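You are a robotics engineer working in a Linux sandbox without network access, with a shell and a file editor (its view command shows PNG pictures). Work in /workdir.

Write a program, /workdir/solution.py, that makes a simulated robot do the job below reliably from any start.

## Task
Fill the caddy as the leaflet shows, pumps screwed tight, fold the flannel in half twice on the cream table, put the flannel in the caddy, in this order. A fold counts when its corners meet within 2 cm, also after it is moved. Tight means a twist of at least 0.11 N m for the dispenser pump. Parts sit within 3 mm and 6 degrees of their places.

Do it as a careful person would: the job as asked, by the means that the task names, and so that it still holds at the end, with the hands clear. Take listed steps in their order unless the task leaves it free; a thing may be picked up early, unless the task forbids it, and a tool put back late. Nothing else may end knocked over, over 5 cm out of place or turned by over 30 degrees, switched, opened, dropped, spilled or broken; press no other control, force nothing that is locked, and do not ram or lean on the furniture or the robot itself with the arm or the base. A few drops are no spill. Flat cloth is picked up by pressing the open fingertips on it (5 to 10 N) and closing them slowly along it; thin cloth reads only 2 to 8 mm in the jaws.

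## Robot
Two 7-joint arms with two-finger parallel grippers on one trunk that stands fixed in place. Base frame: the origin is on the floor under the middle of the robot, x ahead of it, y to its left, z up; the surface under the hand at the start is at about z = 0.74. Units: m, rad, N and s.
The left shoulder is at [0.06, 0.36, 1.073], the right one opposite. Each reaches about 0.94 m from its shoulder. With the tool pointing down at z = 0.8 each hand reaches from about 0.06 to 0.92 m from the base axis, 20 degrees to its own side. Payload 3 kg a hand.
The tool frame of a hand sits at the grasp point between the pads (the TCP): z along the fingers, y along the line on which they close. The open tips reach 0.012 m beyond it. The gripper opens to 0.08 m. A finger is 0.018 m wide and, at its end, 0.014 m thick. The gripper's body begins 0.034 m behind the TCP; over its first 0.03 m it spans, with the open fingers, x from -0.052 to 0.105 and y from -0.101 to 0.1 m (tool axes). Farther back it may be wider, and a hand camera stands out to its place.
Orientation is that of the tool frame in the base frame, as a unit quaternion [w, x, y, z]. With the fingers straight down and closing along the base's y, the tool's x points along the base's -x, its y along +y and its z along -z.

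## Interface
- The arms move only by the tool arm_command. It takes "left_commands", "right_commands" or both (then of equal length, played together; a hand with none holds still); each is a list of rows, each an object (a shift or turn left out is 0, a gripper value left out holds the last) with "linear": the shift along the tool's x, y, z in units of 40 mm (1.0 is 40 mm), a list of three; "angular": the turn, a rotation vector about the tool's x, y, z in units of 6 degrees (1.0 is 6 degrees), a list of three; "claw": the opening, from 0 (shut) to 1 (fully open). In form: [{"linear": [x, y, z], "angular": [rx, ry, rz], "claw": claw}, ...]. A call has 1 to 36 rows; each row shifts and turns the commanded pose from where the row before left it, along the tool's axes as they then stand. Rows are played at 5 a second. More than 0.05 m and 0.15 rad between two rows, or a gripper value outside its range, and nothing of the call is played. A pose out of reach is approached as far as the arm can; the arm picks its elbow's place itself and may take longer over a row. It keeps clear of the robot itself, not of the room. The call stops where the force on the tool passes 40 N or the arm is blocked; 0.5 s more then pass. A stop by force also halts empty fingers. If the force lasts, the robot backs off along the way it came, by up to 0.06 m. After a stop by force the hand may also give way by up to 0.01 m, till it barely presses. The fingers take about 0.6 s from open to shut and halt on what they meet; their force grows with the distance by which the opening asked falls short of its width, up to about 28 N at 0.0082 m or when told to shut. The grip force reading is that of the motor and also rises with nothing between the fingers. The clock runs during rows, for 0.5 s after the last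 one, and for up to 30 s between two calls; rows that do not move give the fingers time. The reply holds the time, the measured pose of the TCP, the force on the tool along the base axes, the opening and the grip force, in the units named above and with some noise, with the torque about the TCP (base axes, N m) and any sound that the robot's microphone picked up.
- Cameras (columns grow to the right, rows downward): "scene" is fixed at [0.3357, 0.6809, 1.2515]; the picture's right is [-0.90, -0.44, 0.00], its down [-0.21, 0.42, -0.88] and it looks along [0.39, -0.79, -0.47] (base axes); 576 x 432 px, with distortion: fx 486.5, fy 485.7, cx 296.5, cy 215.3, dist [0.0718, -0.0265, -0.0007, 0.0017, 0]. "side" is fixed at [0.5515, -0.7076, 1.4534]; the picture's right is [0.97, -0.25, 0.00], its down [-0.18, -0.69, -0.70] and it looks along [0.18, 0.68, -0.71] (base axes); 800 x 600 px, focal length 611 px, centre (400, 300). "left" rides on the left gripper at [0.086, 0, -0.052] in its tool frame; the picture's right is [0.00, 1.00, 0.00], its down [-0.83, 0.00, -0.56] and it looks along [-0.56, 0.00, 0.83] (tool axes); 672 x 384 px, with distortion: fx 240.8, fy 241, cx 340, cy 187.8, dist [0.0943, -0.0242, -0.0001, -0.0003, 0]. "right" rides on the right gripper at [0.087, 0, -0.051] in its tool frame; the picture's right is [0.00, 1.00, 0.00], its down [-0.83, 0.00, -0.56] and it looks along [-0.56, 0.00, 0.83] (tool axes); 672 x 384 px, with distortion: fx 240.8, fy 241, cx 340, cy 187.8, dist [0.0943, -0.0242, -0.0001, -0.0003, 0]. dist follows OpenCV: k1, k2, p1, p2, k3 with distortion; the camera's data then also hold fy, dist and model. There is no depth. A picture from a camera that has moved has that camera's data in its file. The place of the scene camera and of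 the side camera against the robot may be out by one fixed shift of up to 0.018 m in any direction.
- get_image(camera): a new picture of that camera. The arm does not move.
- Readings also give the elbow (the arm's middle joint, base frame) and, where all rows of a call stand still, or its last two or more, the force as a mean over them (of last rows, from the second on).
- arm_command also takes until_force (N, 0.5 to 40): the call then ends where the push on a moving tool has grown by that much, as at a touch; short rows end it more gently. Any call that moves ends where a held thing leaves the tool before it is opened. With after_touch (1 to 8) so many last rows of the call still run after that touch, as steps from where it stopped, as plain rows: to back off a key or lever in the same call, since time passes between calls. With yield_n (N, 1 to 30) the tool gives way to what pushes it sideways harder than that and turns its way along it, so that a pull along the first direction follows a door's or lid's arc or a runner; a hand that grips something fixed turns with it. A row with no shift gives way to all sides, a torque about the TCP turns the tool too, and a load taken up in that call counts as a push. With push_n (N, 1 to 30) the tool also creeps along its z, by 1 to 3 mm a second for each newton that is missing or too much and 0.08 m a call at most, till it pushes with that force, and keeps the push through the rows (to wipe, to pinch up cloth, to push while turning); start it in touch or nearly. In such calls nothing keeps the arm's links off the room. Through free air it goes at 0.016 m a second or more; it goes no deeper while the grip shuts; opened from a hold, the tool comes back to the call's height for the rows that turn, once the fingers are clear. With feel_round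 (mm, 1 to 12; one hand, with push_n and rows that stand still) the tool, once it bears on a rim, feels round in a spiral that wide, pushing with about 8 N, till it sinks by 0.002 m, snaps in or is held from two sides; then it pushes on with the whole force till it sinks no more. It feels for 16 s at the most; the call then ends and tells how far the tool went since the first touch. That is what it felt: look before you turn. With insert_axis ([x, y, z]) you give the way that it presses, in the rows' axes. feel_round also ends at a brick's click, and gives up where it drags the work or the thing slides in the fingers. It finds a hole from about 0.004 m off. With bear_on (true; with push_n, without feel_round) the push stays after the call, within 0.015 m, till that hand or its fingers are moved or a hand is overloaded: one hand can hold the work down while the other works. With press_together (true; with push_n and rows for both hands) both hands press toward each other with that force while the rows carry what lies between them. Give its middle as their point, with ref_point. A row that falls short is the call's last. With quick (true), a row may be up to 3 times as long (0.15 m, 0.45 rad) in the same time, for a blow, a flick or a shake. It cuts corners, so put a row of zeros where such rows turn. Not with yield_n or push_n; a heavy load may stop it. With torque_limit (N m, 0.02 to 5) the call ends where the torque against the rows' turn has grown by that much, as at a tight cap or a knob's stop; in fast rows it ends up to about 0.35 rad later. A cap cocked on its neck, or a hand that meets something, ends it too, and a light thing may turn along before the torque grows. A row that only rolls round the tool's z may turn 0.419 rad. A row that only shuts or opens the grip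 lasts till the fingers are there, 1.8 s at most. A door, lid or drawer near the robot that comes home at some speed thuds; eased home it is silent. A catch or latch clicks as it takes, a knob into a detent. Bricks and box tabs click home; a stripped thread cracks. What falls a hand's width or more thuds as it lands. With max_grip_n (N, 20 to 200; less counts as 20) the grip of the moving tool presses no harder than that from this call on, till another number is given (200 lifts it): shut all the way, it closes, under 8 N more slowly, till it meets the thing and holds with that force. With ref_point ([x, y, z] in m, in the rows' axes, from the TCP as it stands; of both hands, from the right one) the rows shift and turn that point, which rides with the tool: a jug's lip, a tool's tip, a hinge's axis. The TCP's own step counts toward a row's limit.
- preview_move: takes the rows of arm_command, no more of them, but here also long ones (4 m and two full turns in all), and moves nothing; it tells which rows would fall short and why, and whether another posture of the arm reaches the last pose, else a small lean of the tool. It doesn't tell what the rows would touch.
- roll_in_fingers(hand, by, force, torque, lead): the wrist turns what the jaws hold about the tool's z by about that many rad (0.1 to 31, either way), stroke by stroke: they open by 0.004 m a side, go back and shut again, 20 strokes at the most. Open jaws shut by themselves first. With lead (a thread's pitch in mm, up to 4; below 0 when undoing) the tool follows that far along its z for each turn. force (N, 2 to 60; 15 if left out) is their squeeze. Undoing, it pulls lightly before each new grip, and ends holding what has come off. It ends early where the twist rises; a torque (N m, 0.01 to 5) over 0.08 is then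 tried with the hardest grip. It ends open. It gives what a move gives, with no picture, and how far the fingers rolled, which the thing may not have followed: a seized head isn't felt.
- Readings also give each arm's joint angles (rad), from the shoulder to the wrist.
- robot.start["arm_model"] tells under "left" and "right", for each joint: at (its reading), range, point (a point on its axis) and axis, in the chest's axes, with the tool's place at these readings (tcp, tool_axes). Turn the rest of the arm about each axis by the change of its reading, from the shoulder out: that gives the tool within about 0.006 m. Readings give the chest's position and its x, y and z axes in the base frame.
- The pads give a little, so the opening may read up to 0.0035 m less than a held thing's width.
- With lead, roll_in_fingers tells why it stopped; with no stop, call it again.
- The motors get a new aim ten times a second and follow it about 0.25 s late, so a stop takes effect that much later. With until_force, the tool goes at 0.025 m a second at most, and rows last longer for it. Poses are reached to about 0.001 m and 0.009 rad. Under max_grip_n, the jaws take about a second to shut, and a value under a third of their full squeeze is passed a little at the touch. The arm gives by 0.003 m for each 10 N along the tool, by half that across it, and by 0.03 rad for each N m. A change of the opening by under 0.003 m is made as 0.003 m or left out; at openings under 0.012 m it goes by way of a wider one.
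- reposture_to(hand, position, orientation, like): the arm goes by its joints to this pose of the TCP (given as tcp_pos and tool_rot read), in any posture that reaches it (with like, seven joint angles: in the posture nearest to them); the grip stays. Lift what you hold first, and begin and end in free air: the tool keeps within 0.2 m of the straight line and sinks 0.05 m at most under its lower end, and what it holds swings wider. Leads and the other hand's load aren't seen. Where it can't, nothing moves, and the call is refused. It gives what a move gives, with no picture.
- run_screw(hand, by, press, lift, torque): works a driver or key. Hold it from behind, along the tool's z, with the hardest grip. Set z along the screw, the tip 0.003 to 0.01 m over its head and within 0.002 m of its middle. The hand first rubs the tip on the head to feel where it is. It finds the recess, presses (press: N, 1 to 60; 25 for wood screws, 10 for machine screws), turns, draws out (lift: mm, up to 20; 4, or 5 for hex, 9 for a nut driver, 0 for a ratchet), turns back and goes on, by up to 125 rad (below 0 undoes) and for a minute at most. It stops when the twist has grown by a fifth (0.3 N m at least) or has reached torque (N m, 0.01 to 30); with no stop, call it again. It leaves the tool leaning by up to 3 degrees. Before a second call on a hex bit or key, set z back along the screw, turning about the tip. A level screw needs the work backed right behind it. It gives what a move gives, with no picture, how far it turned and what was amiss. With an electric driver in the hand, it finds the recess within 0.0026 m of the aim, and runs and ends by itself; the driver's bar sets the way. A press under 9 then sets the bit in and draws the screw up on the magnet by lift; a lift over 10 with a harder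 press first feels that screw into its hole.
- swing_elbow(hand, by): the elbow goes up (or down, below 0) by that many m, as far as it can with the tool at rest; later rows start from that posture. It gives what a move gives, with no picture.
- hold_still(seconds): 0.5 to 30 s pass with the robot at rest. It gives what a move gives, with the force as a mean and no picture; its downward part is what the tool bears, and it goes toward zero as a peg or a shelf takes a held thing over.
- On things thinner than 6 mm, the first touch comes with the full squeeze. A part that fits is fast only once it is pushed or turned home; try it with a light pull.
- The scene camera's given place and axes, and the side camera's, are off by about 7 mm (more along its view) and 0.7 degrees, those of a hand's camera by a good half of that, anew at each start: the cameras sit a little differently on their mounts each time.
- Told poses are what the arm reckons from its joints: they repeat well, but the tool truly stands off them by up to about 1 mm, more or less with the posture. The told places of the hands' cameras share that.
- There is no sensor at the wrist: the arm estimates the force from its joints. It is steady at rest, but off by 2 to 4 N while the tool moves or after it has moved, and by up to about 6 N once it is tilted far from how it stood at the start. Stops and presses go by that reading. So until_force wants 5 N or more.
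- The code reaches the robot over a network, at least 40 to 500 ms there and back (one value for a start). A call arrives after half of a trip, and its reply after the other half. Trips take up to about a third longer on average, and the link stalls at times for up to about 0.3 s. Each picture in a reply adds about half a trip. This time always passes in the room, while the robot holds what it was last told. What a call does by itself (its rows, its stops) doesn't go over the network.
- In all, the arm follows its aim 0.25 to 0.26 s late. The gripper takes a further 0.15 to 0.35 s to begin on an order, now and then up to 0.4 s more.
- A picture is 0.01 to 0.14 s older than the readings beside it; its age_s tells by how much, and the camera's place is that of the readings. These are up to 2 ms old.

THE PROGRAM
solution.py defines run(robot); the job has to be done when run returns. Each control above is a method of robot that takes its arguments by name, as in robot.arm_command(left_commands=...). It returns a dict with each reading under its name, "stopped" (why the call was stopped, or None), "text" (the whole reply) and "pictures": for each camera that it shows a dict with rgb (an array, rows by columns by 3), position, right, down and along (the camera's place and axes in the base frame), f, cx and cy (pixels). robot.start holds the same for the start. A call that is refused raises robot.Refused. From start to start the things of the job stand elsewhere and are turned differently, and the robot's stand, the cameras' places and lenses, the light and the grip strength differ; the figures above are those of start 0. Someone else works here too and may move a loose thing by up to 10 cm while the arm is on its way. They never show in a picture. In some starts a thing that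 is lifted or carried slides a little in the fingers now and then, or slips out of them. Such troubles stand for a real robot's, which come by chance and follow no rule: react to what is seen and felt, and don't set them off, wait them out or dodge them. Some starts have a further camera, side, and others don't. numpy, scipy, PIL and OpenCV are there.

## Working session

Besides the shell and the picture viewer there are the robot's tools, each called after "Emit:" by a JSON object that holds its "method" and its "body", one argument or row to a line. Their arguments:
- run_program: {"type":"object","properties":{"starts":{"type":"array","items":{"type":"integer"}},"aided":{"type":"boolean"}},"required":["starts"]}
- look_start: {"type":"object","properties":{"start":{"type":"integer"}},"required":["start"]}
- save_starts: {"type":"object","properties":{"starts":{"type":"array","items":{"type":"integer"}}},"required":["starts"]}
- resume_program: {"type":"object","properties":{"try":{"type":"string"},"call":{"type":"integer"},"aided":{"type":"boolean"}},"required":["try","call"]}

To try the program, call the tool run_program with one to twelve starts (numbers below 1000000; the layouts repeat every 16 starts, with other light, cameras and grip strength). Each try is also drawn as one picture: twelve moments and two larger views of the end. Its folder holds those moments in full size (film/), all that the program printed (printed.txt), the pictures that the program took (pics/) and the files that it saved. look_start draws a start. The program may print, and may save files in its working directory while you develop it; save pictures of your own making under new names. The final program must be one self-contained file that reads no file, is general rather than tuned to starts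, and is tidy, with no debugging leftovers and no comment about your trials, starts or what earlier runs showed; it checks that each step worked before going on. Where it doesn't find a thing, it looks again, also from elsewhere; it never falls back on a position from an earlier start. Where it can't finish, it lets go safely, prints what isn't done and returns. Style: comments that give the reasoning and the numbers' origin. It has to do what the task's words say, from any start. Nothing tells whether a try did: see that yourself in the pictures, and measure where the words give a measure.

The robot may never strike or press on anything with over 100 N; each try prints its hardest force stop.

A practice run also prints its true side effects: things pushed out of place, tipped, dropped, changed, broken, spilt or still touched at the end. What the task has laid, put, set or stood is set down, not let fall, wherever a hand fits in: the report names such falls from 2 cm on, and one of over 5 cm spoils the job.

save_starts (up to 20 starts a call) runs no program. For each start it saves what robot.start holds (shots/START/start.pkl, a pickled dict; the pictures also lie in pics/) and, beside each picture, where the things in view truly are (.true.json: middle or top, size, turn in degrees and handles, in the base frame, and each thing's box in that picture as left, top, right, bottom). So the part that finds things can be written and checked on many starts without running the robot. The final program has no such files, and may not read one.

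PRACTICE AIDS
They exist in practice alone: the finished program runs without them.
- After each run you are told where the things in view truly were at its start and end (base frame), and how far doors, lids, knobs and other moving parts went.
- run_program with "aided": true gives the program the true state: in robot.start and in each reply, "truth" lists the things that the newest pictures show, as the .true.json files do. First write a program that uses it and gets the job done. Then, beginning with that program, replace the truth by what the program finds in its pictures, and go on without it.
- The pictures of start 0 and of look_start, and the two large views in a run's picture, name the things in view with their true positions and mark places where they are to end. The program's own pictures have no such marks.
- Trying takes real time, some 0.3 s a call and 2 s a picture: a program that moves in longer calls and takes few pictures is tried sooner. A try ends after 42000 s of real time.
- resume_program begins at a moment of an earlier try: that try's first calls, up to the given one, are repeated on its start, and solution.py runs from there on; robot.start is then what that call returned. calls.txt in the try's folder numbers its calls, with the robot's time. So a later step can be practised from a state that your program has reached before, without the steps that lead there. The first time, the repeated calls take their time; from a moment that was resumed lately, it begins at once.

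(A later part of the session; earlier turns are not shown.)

```bash
cd /workdir; ls; ls src dev | head -80; wc -l src/*.py; tail -30 dev/e16.py; cat dev/r3.py
```

```text
__pycache__
dev
pics
py
runs
shots
solution.py
src
src_011
src_013
src_016
src_017
src_019
src_020
start0
v
dev:
cal.py
cam.py
e1.py
e10.py
e11.py
e12.py
e13.py
e14.py
e15.py
e16.py
e2.py
e3.py
e4.py
e5.py
e6.py
e7.py
e8.py
e9.py
fake.py
lib0.py
mont.py
mounts.pkl
off.py
plan.py
pumpfit.py
r1.py
r2.py
r3.py
shrink.py
sim.py
simcloth.py
simfall.py
simrect.py
spy.py
tab.py
top.py
tops.py

src:
00_head.py
10_geometry.py
20_things.py
30_pictures.py
40_fitting.py
45_outline.py
50_motion.py
60_scene.py
65_planning.py
67_sliding.py
70_filling.py
80_flannel.py
90_run.py
    31 src/00_head.py
   109 src/10_geometry.py
   158 src/20_things.py
   142 src/30_pictures.py
   170 src/40_fitting.py
   103 src/45_outline.py
   176 src/50_motion.py
   180 src/60_scene.py
   126 src/65_planning.py
   104 src/67_sliding.py
   348 src/70_filling.py
   367 src/80_flannel.py
    39 src/90_run.py
  2053 total

STARTS=[0,4,5,16,20,21,32,36,37,48,52,53]
def scramble(A,F,rng,lift):
    o=F.overview(); h=A.left
    p=o.middle+rng.uniform(-0.04,0.04,2); p[0]=min(p[0],0.76); yaw=rng.uniform(-70,70)
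    pose=h.leaning(at(p,TABLE+0.014),yaw); h.travel(pose.raised_to(0.83),0.07)
    h.move(pose,speed=0.05,settle=1,until_force=12); h.grip(0.0); log('scramble width',h.width)
    q=np.array([rng.uniform(0.68,0.76),rng.uniform(0.1,0.3)]); y2=rng.uniform(-80,80)
    h.move(h.pose.raised_to(TABLE+lift),h.leaning(at(q,TABLE+lift),y2),h.leaning(at(q+[0,rng.uniform(-0.06,0.06)],TABLE+0.05),y2),speed=0.15); h.grip(0.06); F.folds=0
class Enough(Exception): pass
def run(robot):
    globals()['S']=Spy(robot); A=Arms(S); sc=Scene(A.right); F=Folding(A,sc); t0=time.time(); k=STARTS.index(start_number()); out=[]; rng=np.random.default_rng(k+SEED)
    log('SLACK','V%d'%(k%4))
    try:
        F.keep_clear(F.overview()); sc.calibrate(); sc.calibrate_by_caddy(A.left); pickle.dump({h.name:h.mount for h in A.hands},open('mounts.pkl','wb')); sc.heaps=[]
        if k%4>=1: F.drag_out(F.overview())
        if k%4>=2: F.spread(F.overview())
        if k%4>=3: F.first_fold(F.overview())
        scramble(A,F,rng,[0.3,0.12,0.25][k//4])
        ns=F.next_step
        def next_step(o):
            st=ns(o); log('STEP',st.__name__,'shot',S.n); S.cloth('fold1' if st.__name__=='second_fold' else 'before')
            if len(F.steps)>=14: raise Enough()
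            return st
        F.next_step=next_step
        retried(F.fold,F.put_down,7); o,yaw,g=state(F,'fold'); out.append(g)
        log('CARRY',dict(depth=0.058)); near(A,F,o,yaw,'t0'); o,yaw,g=state(F,'t0_x'); out.append(g)
    except Exception as e: log(traceback.format_exc()); print('EXC',repr(e)[:80])
    print(''.join(s.__name__[:2]+' ' for s in F.steps),out,round(time.time()-t0),S.last['time'])
SEED=0
# ---- instrumented full run
NAMES={'caddy':'caddy','soap':'soap bar','hand wash':'hand wash bottle','hand lotion':'hand lotion bottle','pump holder':'pump holder','pump':'dispenser pump'}
def err(thing,pose=None):
    pose=pose or thing.pose; b=thing.body
    if pose is None: return b.name+' None'
    c=pose.points([0,-0.007,-0.0095] if b is PUMP else [0,0,b.corners[:,2].max()/2]); ts=S.thing(NAMES[b.name])
    if not ts: return b.name+' at %s y%.0f'%(c.round(3),pose.yaw)
    t=min(ts,key=lambda t:dist(t['centre'],c)); e=(c-np.array(t['centre']))*1000
    return '%s e=%.1f,%.1f,%.1f y%.1f tilt %s/%.1f'%(b.name,*e,wrap(pose.yaw-t['yaw'],b.symmetry),t.get('tilt'),math.degrees(math.acos(min(1,pose.R[2,2]))))
def now(): return '#%d t=%.0f'%(S.k,S.last['time'])
def spy_on(cls,name,after,before=None):
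    f=getattr(cls,name)
    def g(self,*a,**k):
        if before: before(self,*a,**k)
        try: r=f(self,*a,**k)
        except Trouble as e:
            if not getattr(e,'told',0): log('  !',name,e,now()); e.told=1
            raise
        after(self,r,*a,**k); return r
    g.__name__=name; setattr(cls,name,g)
def gaps(c): return np.round(sorted(np.linalg.norm((c[i]-c[j])[:2])*1000 for i in range(4) for j in range(i))).astype(int).tolist()
SUMMARY=[]
def cloth_note(tag,o=None):
    c=S.cloth(tag)
    log(tag,now(),'gaps',c is not None and gaps(c),o and ('sides',o.sides,'area %.4f'%o.area,'folds',folds_in(o),o.middle)); return c
def instrument():
    f0=align
    def al(body,pose,shots,others=(),frame=None,ways=ON_TABLE,**k):
        p,q=f0(body,pose,shots,others,frame,ways,**k); al.all.append(round(q,2))
        if 'mount' in k: log('  mount q%.2f'%q,k['mount'])
        return p,q
    al.all=[]; globals()['align']=al
    spy_on(Scene,'best_fit',lambda s,r,t,st,sh,*a: log('  fit',r,sorted(al.all)[-3:],t.pose is not None and ('a%.2f '%agreement(t.body,t.pose,sh,s.known(t))+err(t))),lambda *a:al.all.clear())
    spy_on(Scene,'survey',lambda s,r: log('survey',*[err(t) for t in s.things],now(),sep='\n  '))
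    spy_on(Scene,'calibrate_by_caddy',lambda s,r,h: pickle.dump({'right':s.hand.mount,'left':h.mount},open('mounts.pkl','wb')))
    spy_on(Filling,'refit_in_hand',lambda s,r,sh,any_way: log('  jaws',al.all,s.was,'->',err(s.carried.thing)),lambda s,sh,any_way:(al.all.clear(),setattr(s,'was',err(s.carried.thing))))
    spy_on(Filling,'move_to',lambda s,r,t,*a: log('moved',t.body.name,now()),lambda s,t,r,*a: log('move',t.body.name,'cost %.0f w %.3f op %.3f pick'%(r.cost,r.width,r.opening),(t.pose@r.held.inverse()).p,round(s.hand.twist(t.pose@r.held.inverse())),round(tilt_of(t.pose@r.held.inverse())),'put',round(s.hand.twist(r.goal@r.held.inverse())),round(tilt_of(r.goal@r.held.inverse())),now()))
    spy_on(Filling,'slide',lambda s,r,g,P: log('slid',r,'grip',g.p,round(g.yaw),round(tilt_of(g)),'miss',(s.scene.caddy.pose.xy-P[-1].xy).round(3),round(s.scene.caddy.pose.yaw-P[-1].yaw),'to',P[-1].xy,round(P[-1].yaw),now()))
    spy_on(Filling,'descend',lambda s,r,p,f: log('  descend',r,'dz %.1f'%(1000*(s.hand.pose.p[2]-p.p[2])),'w',s.hand.width,s.hand.force,now()))
    spy_on(Filling,'screw',lambda s,r,*a,**k: log('screw',r,s.hand.pose.p,now()))
    for n in('put_in','fit_pump','make_room','put_back','recover'): spy_on(Filling,n,lambda s,r,*a,n=n: log('DONE',n,*[x.body.name for x in a],now()))
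    spy_on(Filling,'seen_down',lambda s,r,p,b: log('pump end',r,err(p),err(b),'spout %.0f'%wrap(p.pose.yaw-s.scene.caddy.pose.yaw),[t for t in S.thing('dispenser pump') if dist(t['centre'],p.middle)<0.04]))
    spy_on(Filling,'drag',lambda s,r,t: log('dragged',r,t.body.name,now()))
    spy_on(Filling,'straddle',lambda s,r,p,b: log('straddled',now()))
    spy_on(Folding,'overview',lambda s,r: cloth_note('over%d'%s.folds,r))
    for n in('drag_out','spread','first_fold','second_fold','lay_in_tray','put_down'): spy_on(Folding,n,lambda s,r,*a,n=n: log('DONE',n,now()))
    spy_on(Folding,'pinch',lambda s,r,sp,l: log('  pinched',l,[h.width for h in sp],now()))
    spy_on(Folding,'check_in_tray',lambda s,r: SUMMARY.append((lambda c:c is not None and gaps(c)[-1])(cloth_note('end'))))
    def lc(*a,f=lower_corner): r=f(*a); log('  lower corner',r); S.cloth('  '); return r
    globals()['lower_corner']=lc
_run=run
def run(robot):
    global S,CARRY_AT
    S=Spy(robot); t0=time.time(); instrument(); k=start_number()
    CARRY_AT=[0.045,0.058,0.07][k%3]; log('CARRY_AT',CARRY_AT)
    try: _run(S)
    except Exception as e: log(traceback.format_exc()); print('EXC',str(e)[:80])
    print(SUMMARY,round(time.time()-t0),S.last['time'])
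```

```bash
cd /workdir; cat src/80_flannel.py src/90_run.py
```

```text
# ---------------------------------------------------------------------------------------------
# Folding the flannel
# ---------------------------------------------------------------------------------------------
# How an edge of 1, 2 or 4 layers is pinched: the opening; the outer finger's gap from the edge;
# how much higher the inner fingertip stands, which is the cloth's pressed thickness; the most lean.
PINCHES = {1: (0.05, 0.009, 0.0035, 20), 2: (0.058, 0.009, 0.0065, 20), 4: (0.078, 0.011, 0.012, 9)}
HELD = 0.0015           # each layer keeps the shut jaws at least so far apart
FINGER = 0.014          # a fingertip's thickness
LINE = 0.135            # the y about which the flannel is spread: both arms reach far enough there
# In the second fold the upper layer becomes the inner one, whose way round the bend is shorter by pi
# times the layers' spacing. It is laid with a wave that takes up about that length, else its corner
# would stick out by more than 2 cm.
SLACK = 0.019
ABREAST = 0.222         # the two hands can't come nearer to each other than this
CARRY_AT = 0.058        # the folded flannel is carried by its near edge, so far from the loose corners
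# The outline after 0, 1 and 2 folds: its short side (from, to) and its long side (from, to). The
# upper bounds are passed where the corners lie more than about 2 cm apart.
SHAPES = [(0.265, 0.3, 0.265, 0.3), (0.125, 0.153, 0.27, 0.303), (0.12, 0.153, 0.13, 0.164)]


def jaw(xy, z, inward, side, lean=0.0, slant=0.0):
    """The pose for an edge: closing along the heading `inward`, the camera to that side of it (1: left).
    The fingers `lean` inward and `slant` along the edge, the way the camera looks."""
    return Pose(at(xy, z), tool(inward - 90 * side, lean, inward) @ rotation([0.0, -math.radians(slant), 0.0]))


def folds_in(outline):
    """How many folds the outline shows, or None if it isn't a neat rectangle."""
    short, long = outline.sides
    for folds, (a, b, c, d) in enumerate(SHAPES):
        if a < short < b and c < long < d and outline.area > 0.84 * short * long:
            return folds
    return None


def near_hem(outline):
    """The left and right corner of a hem that lies free toward the robot, or None."""
    found = []
    for (i, _, _), (j, _, _) in itertools.permutations(outline.tips(), 2):
        left, right = outline.points[i], outline.points[j]
        inward = wrap(heading(left - right) - 90)
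        # Between two corners that don't share a hem, the outline strays far from the straight line.
        if (0.225 < dist(left, right) < 0.295 and abs(inward) < 40 and outline.bow(i, j) < 0.06
                and max(left[0], right[0]) < 0.75 and (outline.middle - left) @ towards(inward) > 0):
            found.append((outline.bow(i, j) + 0.3 * abs(dist(left, right) - SIDE), (left, right)))
    return min(found, key=lambda hem: hem[0], default=(0, None))[1]


class Folding:
    """The flannel is spread and folded by both hands, watched by the left one's camera."""

    def __init__(self, arms, scene):
        self.arms, self.scene = arms, scene
        self.left, self.right = arms.hands
        self.sides = {self.left: 1, self.right: -1}
        self.last_y = 0.27      # where to look for it first: it lies to the left of the caddy
        self.folds = 0
        self.holders = []       # the hands that have shut on it
        self.steps = []         # what has been tried on it

    def overview(self):
        """The flannel's whole outline from above."""
        left, right = self.left, self.right
        for xy in ((0.66, self.last_y), (0.6, self.last_y), (0.63, 0.15), (0.63, 0.4), (0.63, -0.1)):
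            self.arms.insist(self.arms.move({left: [left.overhead(left.pose), Pose(at(xy, 1.02), tool())],
                                             right: [right.overhead(right.pose), REST['right']]}, opening=WIDE, settle=1))
            with contextlib.suppress(Trouble):
                outline = Outline(left.look(), LAYER * 2 ** self.folds)
                if outline.seen.mean() > 0.97:
                    self.last_y = outline.middle[1]
                    return outline
        raise Trouble('the flannel was not found')

    def keep_clear(self, outline):
        """Note where the flannel lies, so that the caddy isn't slid into it, and take the left hand away."""
        polygon = cv2.boxPoints(cv2.minAreaRect(outline.points.astype(np.float32))).astype(float)
        self.scene.heaps = [Thing(Body('flannel', 'pink', [Prism(polygon, 0.0, 0.04)]), Pose.standing(0, 0, 0))]
        self.left.travel(REST['left'])

    def carry(self, stages, layers=1, **options):
        """Move the hands that hold the flannel from stage to stage; they must still hold it then."""
        arrived = self.arms.move({hand: [stage[hand] for stage in stages] for hand in stages[0]}, **options)
        if any(hand.width < HELD * layers for hand in stages[0]):
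            raise Trouble('the flannel is not between the fingers')
        self.arms.insist(arrived or not self.arms.stopped)

    def pinch(self, spots, layers):
        """Take the flannel by its edge. spots: {hand: (point on the edge, heading inward, side)}.

        The inner fingertip presses on the cloth and stays put, so that the cloth doesn't shift. The
        outer one slides along the table and shoves the edge up against it. The hand leans so that
        both tips bear at once; aiming 3 to 6 mm too deep gives the 5 to 10 N a tip that this takes.
        """
        opening, gap, step, most_lean = PINCHES[layers]
        sink, shut = 0.002 + 0.001 * layers, 0.0045 * layers

        def stance(point, inward, side, width, slant):
            lean = min(math.degrees(math.asin(step / (width + FINGER))), most_lean)
            cos, sin = towards(lean)
            return jaw(point + towards(inward) * (opening - gap - cos * width / 2 - TIP * sin),
                       TABLE + sin * (width / 2 + FINGER) + TIP * cos - sink + slant * 1e-4, inward, side, lean, slant)

        widths = np.linspace(opening, shut, 1 + math.ceil((opening - shut) / 0.006))
        for slant in range(0, 25, 2):
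            paths = {hand: [stance(*spot, width, slant) for width in widths] for hand, spot in spots.items()}
            if all(hand.stretch(pose) < 0.695 for hand, path in paths.items() for pose in path):
                break
        for hand, path in paths.items():
            self.check_room(hand, path[0], opening)
        self.arms.insist(self.arms.move({hand: [path[0].shifted(UP * 0.05), path[0].shifted(UP * 0.012)]
                                         for hand, path in paths.items()}, opening=opening, settle=1))
        self.arms.insist(self.arms.move({hand: path[:1] for hand, path in paths.items()},
                                        speed=0.04, settle=1, pressing=True))
        self.holders = list(spots)
        # The fingers start a row later than the arm, so the first row only lifts a hair.
        paths = {hand: [path[0].shifted(UP * 0.0002)] + path[1:] for hand, path in paths.items()}
        if self.arms.play(paths, [*widths[1:], 0.0], pressing=True):
            self.arms.play({hand: [hand.aim] * 2 for hand in spots}, [None] * 2, pressing=True)
        else:
            self.arms.grip(list(spots), 0.0)
        self.carry([{hand: hand.aim.shifted(UP * 0.025) for hand in spots}], layers, speed=0.08)

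    def check_room(self, hand, pose, opening):
        points = pose.points(gripper(opening))
        if hand.stretch(pose) > 0.7 or any(thing.gap(points) < LEAST_ROOM for thing in self.scene.known()):
            raise Trouble('the flannel lies where the hand cannot take it')

    def let_go(self, inward, opening, share=1.0):
        """Open so that the finger on the `inward` side stays put, or by that share, and doesn't drag the cloth."""
        steps = np.array([1, 2, 3, 4, 4, 4]) / 4
        self.arms.play({hand: [hand.aim.shifted(at(-towards(angle) * share * opening / 2 * k, 0.0012 * k)) for k in steps]
                        for hand, angle in inward.items()}, [*(0.006 + opening * steps[:4]), None, None])
        self.holders = []

    def open_up(self, opening):
        self.arms.grip(self.holders, opening)
        self.holders = []

    def put_down(self):
        """After a trouble: lay down what a hand still holds, over the table, and let go."""
        holders, self.holders = [hand for hand in self.holders if hand.width > HELD], []
        if holders and min(hand.pose.p[2] for hand in holders) > TABLE + 0.08:
            hand = holders[0]
            other, side = next(other for other in self.sides if other is not hand), self.sides[hand]
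            other.grip(WIDE)
            other.move(other.overhead(other.pose), REST[other.name])
            hand.move(hand.leaning(at(hand.pose.xy, 1.1), 0), hand.leaning([0.7, LINE + side * 0.15, 1.1], 0),
                      hand.leaning([0.66, LINE - side * 0.1, TABLE + 0.03], 90 * side), speed=0.15)
            holders, self.folds = [hand], 0
        for hand in holders:
            hand.move(hand.pose.raised_to(TABLE + 0.032), speed=0.1)
            hand.grip(0.05)

    def lay_anew(self, outline):
        """Lift the flannel by a tip, another each time, till it hangs, and lay it down away from the
        robot. What hangs lowest is always a corner, and that ends nearest, ready to be dragged."""
        hand = self.left
        spots = [(outline.points[k], inward, 1 if wrap(inward) > 0 else -1) for k, _, inward in outline.tips()]
        spots.sort(key=lambda spot: dist(spot[0], hand.shoulder[:2]))
        spots = [spot for spot in spots if hand.reaches(jaw(spot[0], TABLE, *spot[1:]))] or spots[:1]
        if not spots:
            raise Trouble('no corner of the flannel is in view')
        point, inward, side = spots[(self.steps.count(self.lay_anew) - 1) % len(spots)]
        hand.travel(hand.leaning(at(point, TABLE + 0.11), inward - 90 * side), 0.05)
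        self.pinch({hand: (point, inward, side)}, 1)
        self.folds, self.last_y = 0, LINE + 0.1
        way = ([0.62, LINE + 0.27, 1.1], [0.68, LINE + 0.2, 0.93], [0.74, LINE + 0.09, 0.82], [0.82, LINE - 0.03, 0.775])
        self.carry([{hand: hand.pose.raised_to(CRUISE)}] + [{hand: hand.leaning(p, 0)} for p in way], speed=0.15)
        self.open_up(0.06)

    def drag_out(self, outline):
        """Take a heap by its sharpest near corner and drag that along the table's edge, past the
        middle. The cloth trails out behind it, with a hem toward the robot."""
        hand, options = self.left, []
        for k, angle, inward in outline.tips():
            tip, yaw = outline.points[k], heading(outline.middle - outline.points[k]) + 6
            poses = [Pose(at(tip + towards(inward) * 0.023, TABLE + 0.0135 + slant * 1e-4), tool(yaw + turn, slant, yaw))
                     for slant in range(0, 31, 5) for turn in (0, 180)]
            options += [(angle + 400 * tip[0], tip, pose) for pose in poses if hand.reaches(pose)][:1]
        if not options:
            raise Trouble('no corner of the flannel is within reach')
        _, tip, pose = min(options, key=lambda option: option[0])
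        self.check_room(hand, pose, 0.04)
        hand.travel(pose.raised_to(TABLE + 0.09), 0.04)
        if np.linalg.norm(Outline(hand.look()).points - tip, axis=1).min() > 0.012:
            raise Trouble('the flannel is not where it was')
        hand.move(pose.shifted(UP * 0.0145), settle=1)
        hand.move(pose, speed=0.04, settle=1, pressing=True)
        self.holders = [hand]
        # Rows that move a hair keep their 0.2 s, so the fingers close along the cloth in 1.2 s.
        if not self.arms.play({hand: [pose.shifted(UP * 0.0003 * (k % 2)) for k in range(8)]},
                              [*np.linspace(0.04, 0.0, 7)[1:], None, None], pressing=True):
            hand.grip(0.0)
        way = ((max(tip[0] - 0.022, 0.645), tip[1] - 0.005, -30), (0.645, LINE + 0.195, 30),
               (0.645, LINE + 0.09, 80), (0.66, LINE - 0.11, 100))
        self.last_y = LINE
        self.carry([{hand: hand.leaning([x, y, TABLE + 0.025], yaw)} for x, y, yaw in way], speed=0.15)
        self.open_up(0.06)

    def take_hem(self, left, right, slack=0.0):
        """Pinch a hem near both its corners, after a close look at each. Returns half the hands' distance."""
        inward, across = heading(left - right) - 90, unit(left - right)
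        self.arms.insist(self.arms.move(
            {hand: [jaw(corner - across * side * 0.022 + towards(inward) * 0.02, TABLE + 0.1, inward, side)]
             for (hand, side), corner in zip(self.sides.items(), (left, right))}, opening=0.05, settle=1))
        seen = [Outline(hand.look()).corner(inward + side * 135)[0] for hand, side in self.sides.items()]
        if max(dist(seen[0], left), dist(seen[1], right)) > 0.06 or not 0.2 < dist(*seen) < 0.3:
            raise Trouble('the flannel is not where it was')
        left, right = seen
        inward, across = heading(left - right) - 90, unit(left - right)
        inset = float(np.clip((dist(left, right) - slack - ABREAST) / 2, 0.008, 0.025))
        self.pinch({hand: (corner - across * side * inset, inward, side)
                    for (hand, side), corner in zip(self.sides.items(), seen)}, 1)
        return dist(left, right) / 2 - inset

    def abreast(self, half, x, z, lean=0, y=None, inward=0):
        """Both hands side by side, leaning more where they must to reach."""
        poses = {}
        for hand, side in self.sides.items():
            xy = np.array([x, LINE if y is None else y]) + towards(inward + 90) * side * max(half, ABREAST / 2)
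            pose = jaw(xy, z, inward, side, lean)
            poses[hand] = pose if hand.stretch(pose) < 0.695 else hand.leaning(pose.p, inward - 90 * side, least=lean)
        return poses

    def hang(self, half):
        """Let the flannel hang free just off the table's edge, where its creases fall out. Drawn
        forward from there, it comes over the edge flat."""
        self.last_y = LINE
        self.carry([{hand: hand.pose.raised_to(TABLE + 0.13) for hand in self.sides}, self.abreast(half, 0.63, 1.04),
                    self.abreast(half, 0.52, 1.04), self.abreast(half, 0.52, 0.97)], speed=0.15, settle=2)

    def spread(self, outline):
        """Lay the flannel out flat, held by its near hem."""
        half = self.take_hem(*near_hem(outline)) + 0.003
        self.hang(half)
        self.carry([self.abreast(half, 0.62, 0.93), self.abreast(half, 0.8, 0.8, 25), self.abreast(half, 0.84, 0.785, 30)],
                   speed=0.13)
        self.open_up(0.05)

    def first_fold(self, outline):
        """Lay the flannel out from its hem till the other hem lies on the table, then bring the held
        one back onto that. The last 6 cm go by two looks at the lower corners."""
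        half = self.take_hem(outline.corner(135)[0], outline.corner(-135)[0], SLACK) + 0.0015
        self.hang(half)
        self.carry([self.abreast(half, 0.62, 0.93), self.abreast(half, 0.812, 0.84, 20), self.abreast(half, 0.715, 0.8)],
                   speed=0.12, settle=1)
        for short, z in ((0.018, 0.778), (0.0, 0.775)):
            left, right = (lower_corner(hand.look(), 0, -90 * side) for hand, side in self.sides.items())
            inward = heading(left - right) - 90
            if abs(dist(left, right) - SIDE) > 0.03 or abs(wrap(inward)) > 20:
                raise Trouble('the lower hem does not lie flat')
            # Once let go, the pinched hem falls 37 mm in front of the TCP. The slack is given at the left
            # end, which is folded next; that shift skews the flap by 3.5 degrees, so the hands turn against it.
            x, y = (left + right) / 2 + towards(inward) * (0.037 + short) - towards(inward + 90) * (SLACK / 2 + 0.004)
            self.carry([self.abreast(half - SLACK / 2, x, z, 0, y, inward - 3.5)], speed=0.07, settle=1)
        self.let_go({hand: inward for hand in self.sides}, 0.045)
        self.folds = 1

    def second_fold(self, outline):
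        """Take the left end by both layers, about midway, and lay it on the right end."""
        hand = self.left
        left, right = (outline.points[outline.farthest(angle)] for angle in (135, -135))
        inward = heading(right - left)
        ahead, back, depth = towards(inward + 90), -towards(inward), 0.06
        self.arms.insist(hand.move(jaw(left + ahead * depth - back * 0.02, TABLE + 0.11, inward, -1), opening=0.05, settle=1))
        close = Outline(hand.look(), 2 * LAYER)
        corner = close.points[close.farthest(inward - 135)]
        if dist(corner, left) > 0.035:
            raise Trouble('the flannel is not where it was')
        self.pinch({hand: (close.edge_point(corner, ahead, depth, back), inward, -1)}, 2)

        def over(xy, z):
            return {hand: jaw(xy + ahead * depth, z, inward, -1)}

        # The pinched end falls 40 mm beyond the TCP once let go.
        middle = (corner + right) / 2
        self.carry([over(middle + back * 0.045, 0.835), over(middle - back * 0.005, 0.84),
                    over(right + back * 0.062, 0.797)], speed=0.1, settle=1)
        with contextlib.suppress(Trouble):
            seen = lower_corner(hand.look(), inward + 180, inward + 90)
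            right = seen if dist(seen, right) < 0.03 else right
        self.carry([over(right + back * 0.04 + ahead * 0.003, 0.785)], speed=0.06, settle=1)
        self.let_go({hand: inward + 180}, 0.055, 0.7)
        hand.move(hand.pose.shifted(at(-back * 0.02, 0.05)), speed=0.08)
        self.folds = 2

    def next_step(self, outline):
        """The step that suits the flannel as it lies. Where one has not helped (a drag once, the
        others twice running), it would not help again, and the flannel is laid anew."""
        (left, left_fault), (right, right_fault) = outline.corner(135), outline.corner(-135)
        if self.folds == 1:
            step = self.second_fold
        elif max(left_fault, right_fault) < 0.005 and 0.265 < dist(left, right) < 0.295 and outline.area > 0.055:
            step = self.first_fold
        else:
            step = self.spread if near_hem(outline) else self.drag_out
        runs = 1 if step == self.drag_out else 2
        return self.lay_anew if self.steps[-runs:] == [step] * runs else step

    def fold(self):
        """Take the flannel, step by step as it is seen to lie, to two folds. Returns its outline then."""
        for _ in range(9):
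            outline = self.overview()
            folds = folds_in(outline)
            self.folds = folds if folds is not None and folds <= self.folds else 0
            if self.folds == 2:
                self.keep_clear(outline)
                return outline
            self.steps.append(self.next_step(outline))
            self.steps[-1](outline)
        raise Trouble('the flannel does not come to lie neatly')

    def lay_in_tray(self):
        """Carry the folded flannel by its near edge, close to the loose corners, so that the layers
        can't shift. It is lowered onto the tray's far side and drawn back till it lies flat."""
        hand, scene = self.right, self.scene
        outline = self.fold()
        scene.relocate(scene.caddy)
        inward = wrap(outline.yaw, 90)
        ahead, leftward, depth = towards(inward), towards(inward + 90), CARRY_AT
        corner = outline.points[outline.farthest(inward - 135)]
        hand.travel(jaw(corner + leftward * depth + ahead * 0.03, TABLE + 0.11, inward, -1))
        close = Outline(hand.look(), 0.022)
        if dist(close.points[close.farthest(inward - 135)], corner) > 0.035:
            raise Trouble('the flannel is not where it was')
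        edge = close.edge_point(close.points[close.farthest(inward - 135)], leftward, depth, -ahead)
        self.pinch({hand: (edge, inward, -1)}, 4)
        grip, final = edge + ahead * 0.06, scene.caddy.pose.yaw + 90
        away = towards(final)
        end = (scene.caddy.pose.points([TRAY_X, 0.004, 0.0]) + yawed(final - inward) @ at(grip - outline.middle, 0.0))[:2]

        def over(xy, z, angle=final):
            return {hand: hand.leaning(at(xy, z), angle + 90)}

        # At 1.04 m its lower edge passes over the pumps.
        self.carry([over(grip + ahead * 0.03, 0.83, inward), over(grip + ahead * 0.05, 0.95, inward),
                    over(grip + ahead * 0.02, 1.04, inward)], 4, speed=0.1)
        self.carry([over(end + away * 0.05, 1.04), over(end + away * 0.09, 0.95), over(end + away * 0.09, 0.9)], 4,
                   speed=0.15, settle=3)
        self.carry([over(end + away * 0.085, 0.862), over(end + away * 0.012, 0.805), over(end, 0.795), over(end, 0.774)], 4,
                   speed=0.07, settle=1, pressing=True)
        self.open_in_tray(final)
        hand.move(hand.aim.shifted(UP * 0.06), speed=0.08)

    def open_in_tray(self, inward):
        """The inner fingertip stays put on the cloth, so that no layer springs back. The hand tips as
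        it opens and so lifts the outer finger over the rim; where it can't reach for that, it rises."""
        hand, shares = self.right, np.linspace(0, 1, 9)
        widths = hand.width + (0.07 - hand.width) * shares
        tips = [np.array([0.0, -width / 2, TIP]) for width in widths]
        for lean in range(14, -1, -2):
            turns = [tipped(lean * share, inward + 180) @ hand.aim.R for share in shares]
            path = [Pose(hand.aim.points(tips[0]) - R @ tip, R) for R, tip in zip(turns, tips)]
            if hand.stretch(path[-1]) < 0.697:
                break
        rise = max(TABLE + RIM + 0.003 - path[-1].points([0.0, widths[-1] / 2, TIP])[2], 0.0)
        path = [pose.shifted(UP * (0.0002 + rise * share)) for pose, share in zip(path, shares)]
        self.arms.play({hand: path + path[-1:]}, [*widths[1:], None, None], pressing=True)
        self.holders = []

    def check_in_tray(self):
        caddy = self.scene.caddy.pose
        outline = Outline(self.scene.view(caddy.points([TRAY_X, 0.0, 0.0])[:2], 0), FLOOR + 4 * LAYER)
        if dist(outline.middle, caddy.points([TRAY_X, 0.0, 0.0])[:2]) > 0.035 or outline.sides[1] > 0.19:
            raise Trouble('the flannel does not lie neatly in the tray')


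# ---------------------------------------------------------------------------------------------
# The job
# ---------------------------------------------------------------------------------------------
def run(robot):
    arms = Arms(robot)
    scene = Scene(arms.right)
    filling, folding = Filling(arms, scene), Folding(arms, scene)

    def look_round():
        folding.keep_clear(folding.overview())
        scene.calibrate()
        scene.survey()
        scene.calibrate_by_caddy(arms.left)

    # The leaflet's order: the soap, both bottles, both pumps. The far pump goes first, so that the
    # near one isn't in the hand's way.
    rigid = [('find the things', look_round)]
    rigid += [(f'put the {part.body.name} in its pocket', functools.partial(filling.put_in, part))
              for part in (scene.soap, scene.wash, scene.lotion)]
    rigid += [(f'screw a pump onto the {bottle.body.name}', functools.partial(filling.fit_pump, bottle))
              for bottle in (scene.lotion, scene.wash)]
    steps = [(name, step, filling.recover, filling.set_back, 7) for name, step in rigid]
    steps += [('make room beside the caddy', filling.make_room, filling.recover, filling.set_back, 4),
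              ('fold the flannel twice', folding.fold, folding.put_down, folding.put_down, 7),
              ('slide the caddy back', filling.put_back, filling.recover, filling.set_back, 4),
              ('lay the flannel in the caddy', folding.lay_in_tray, folding.put_down, folding.put_down, 4),
              ('see it lie neatly there', folding.check_in_tray, folding.put_down, folding.put_down, 1)]

    for done, (_, step, recover, let_go, tries) in enumerate(steps):
        try:
            retried(step, recover, tries)
        except (Trouble, robot.Refused) as trouble:
            print(f'Stopped: {trouble}. Not done:', '; '.join(name for name, *_ in steps[done:]))
            with contextlib.suppress(Trouble, robot.Refused):
                let_go()
            break
    for hand in arms.hands:
        with contextlib.suppress(Trouble, robot.Refused):
            hand.travel(REST[hand.name])
```

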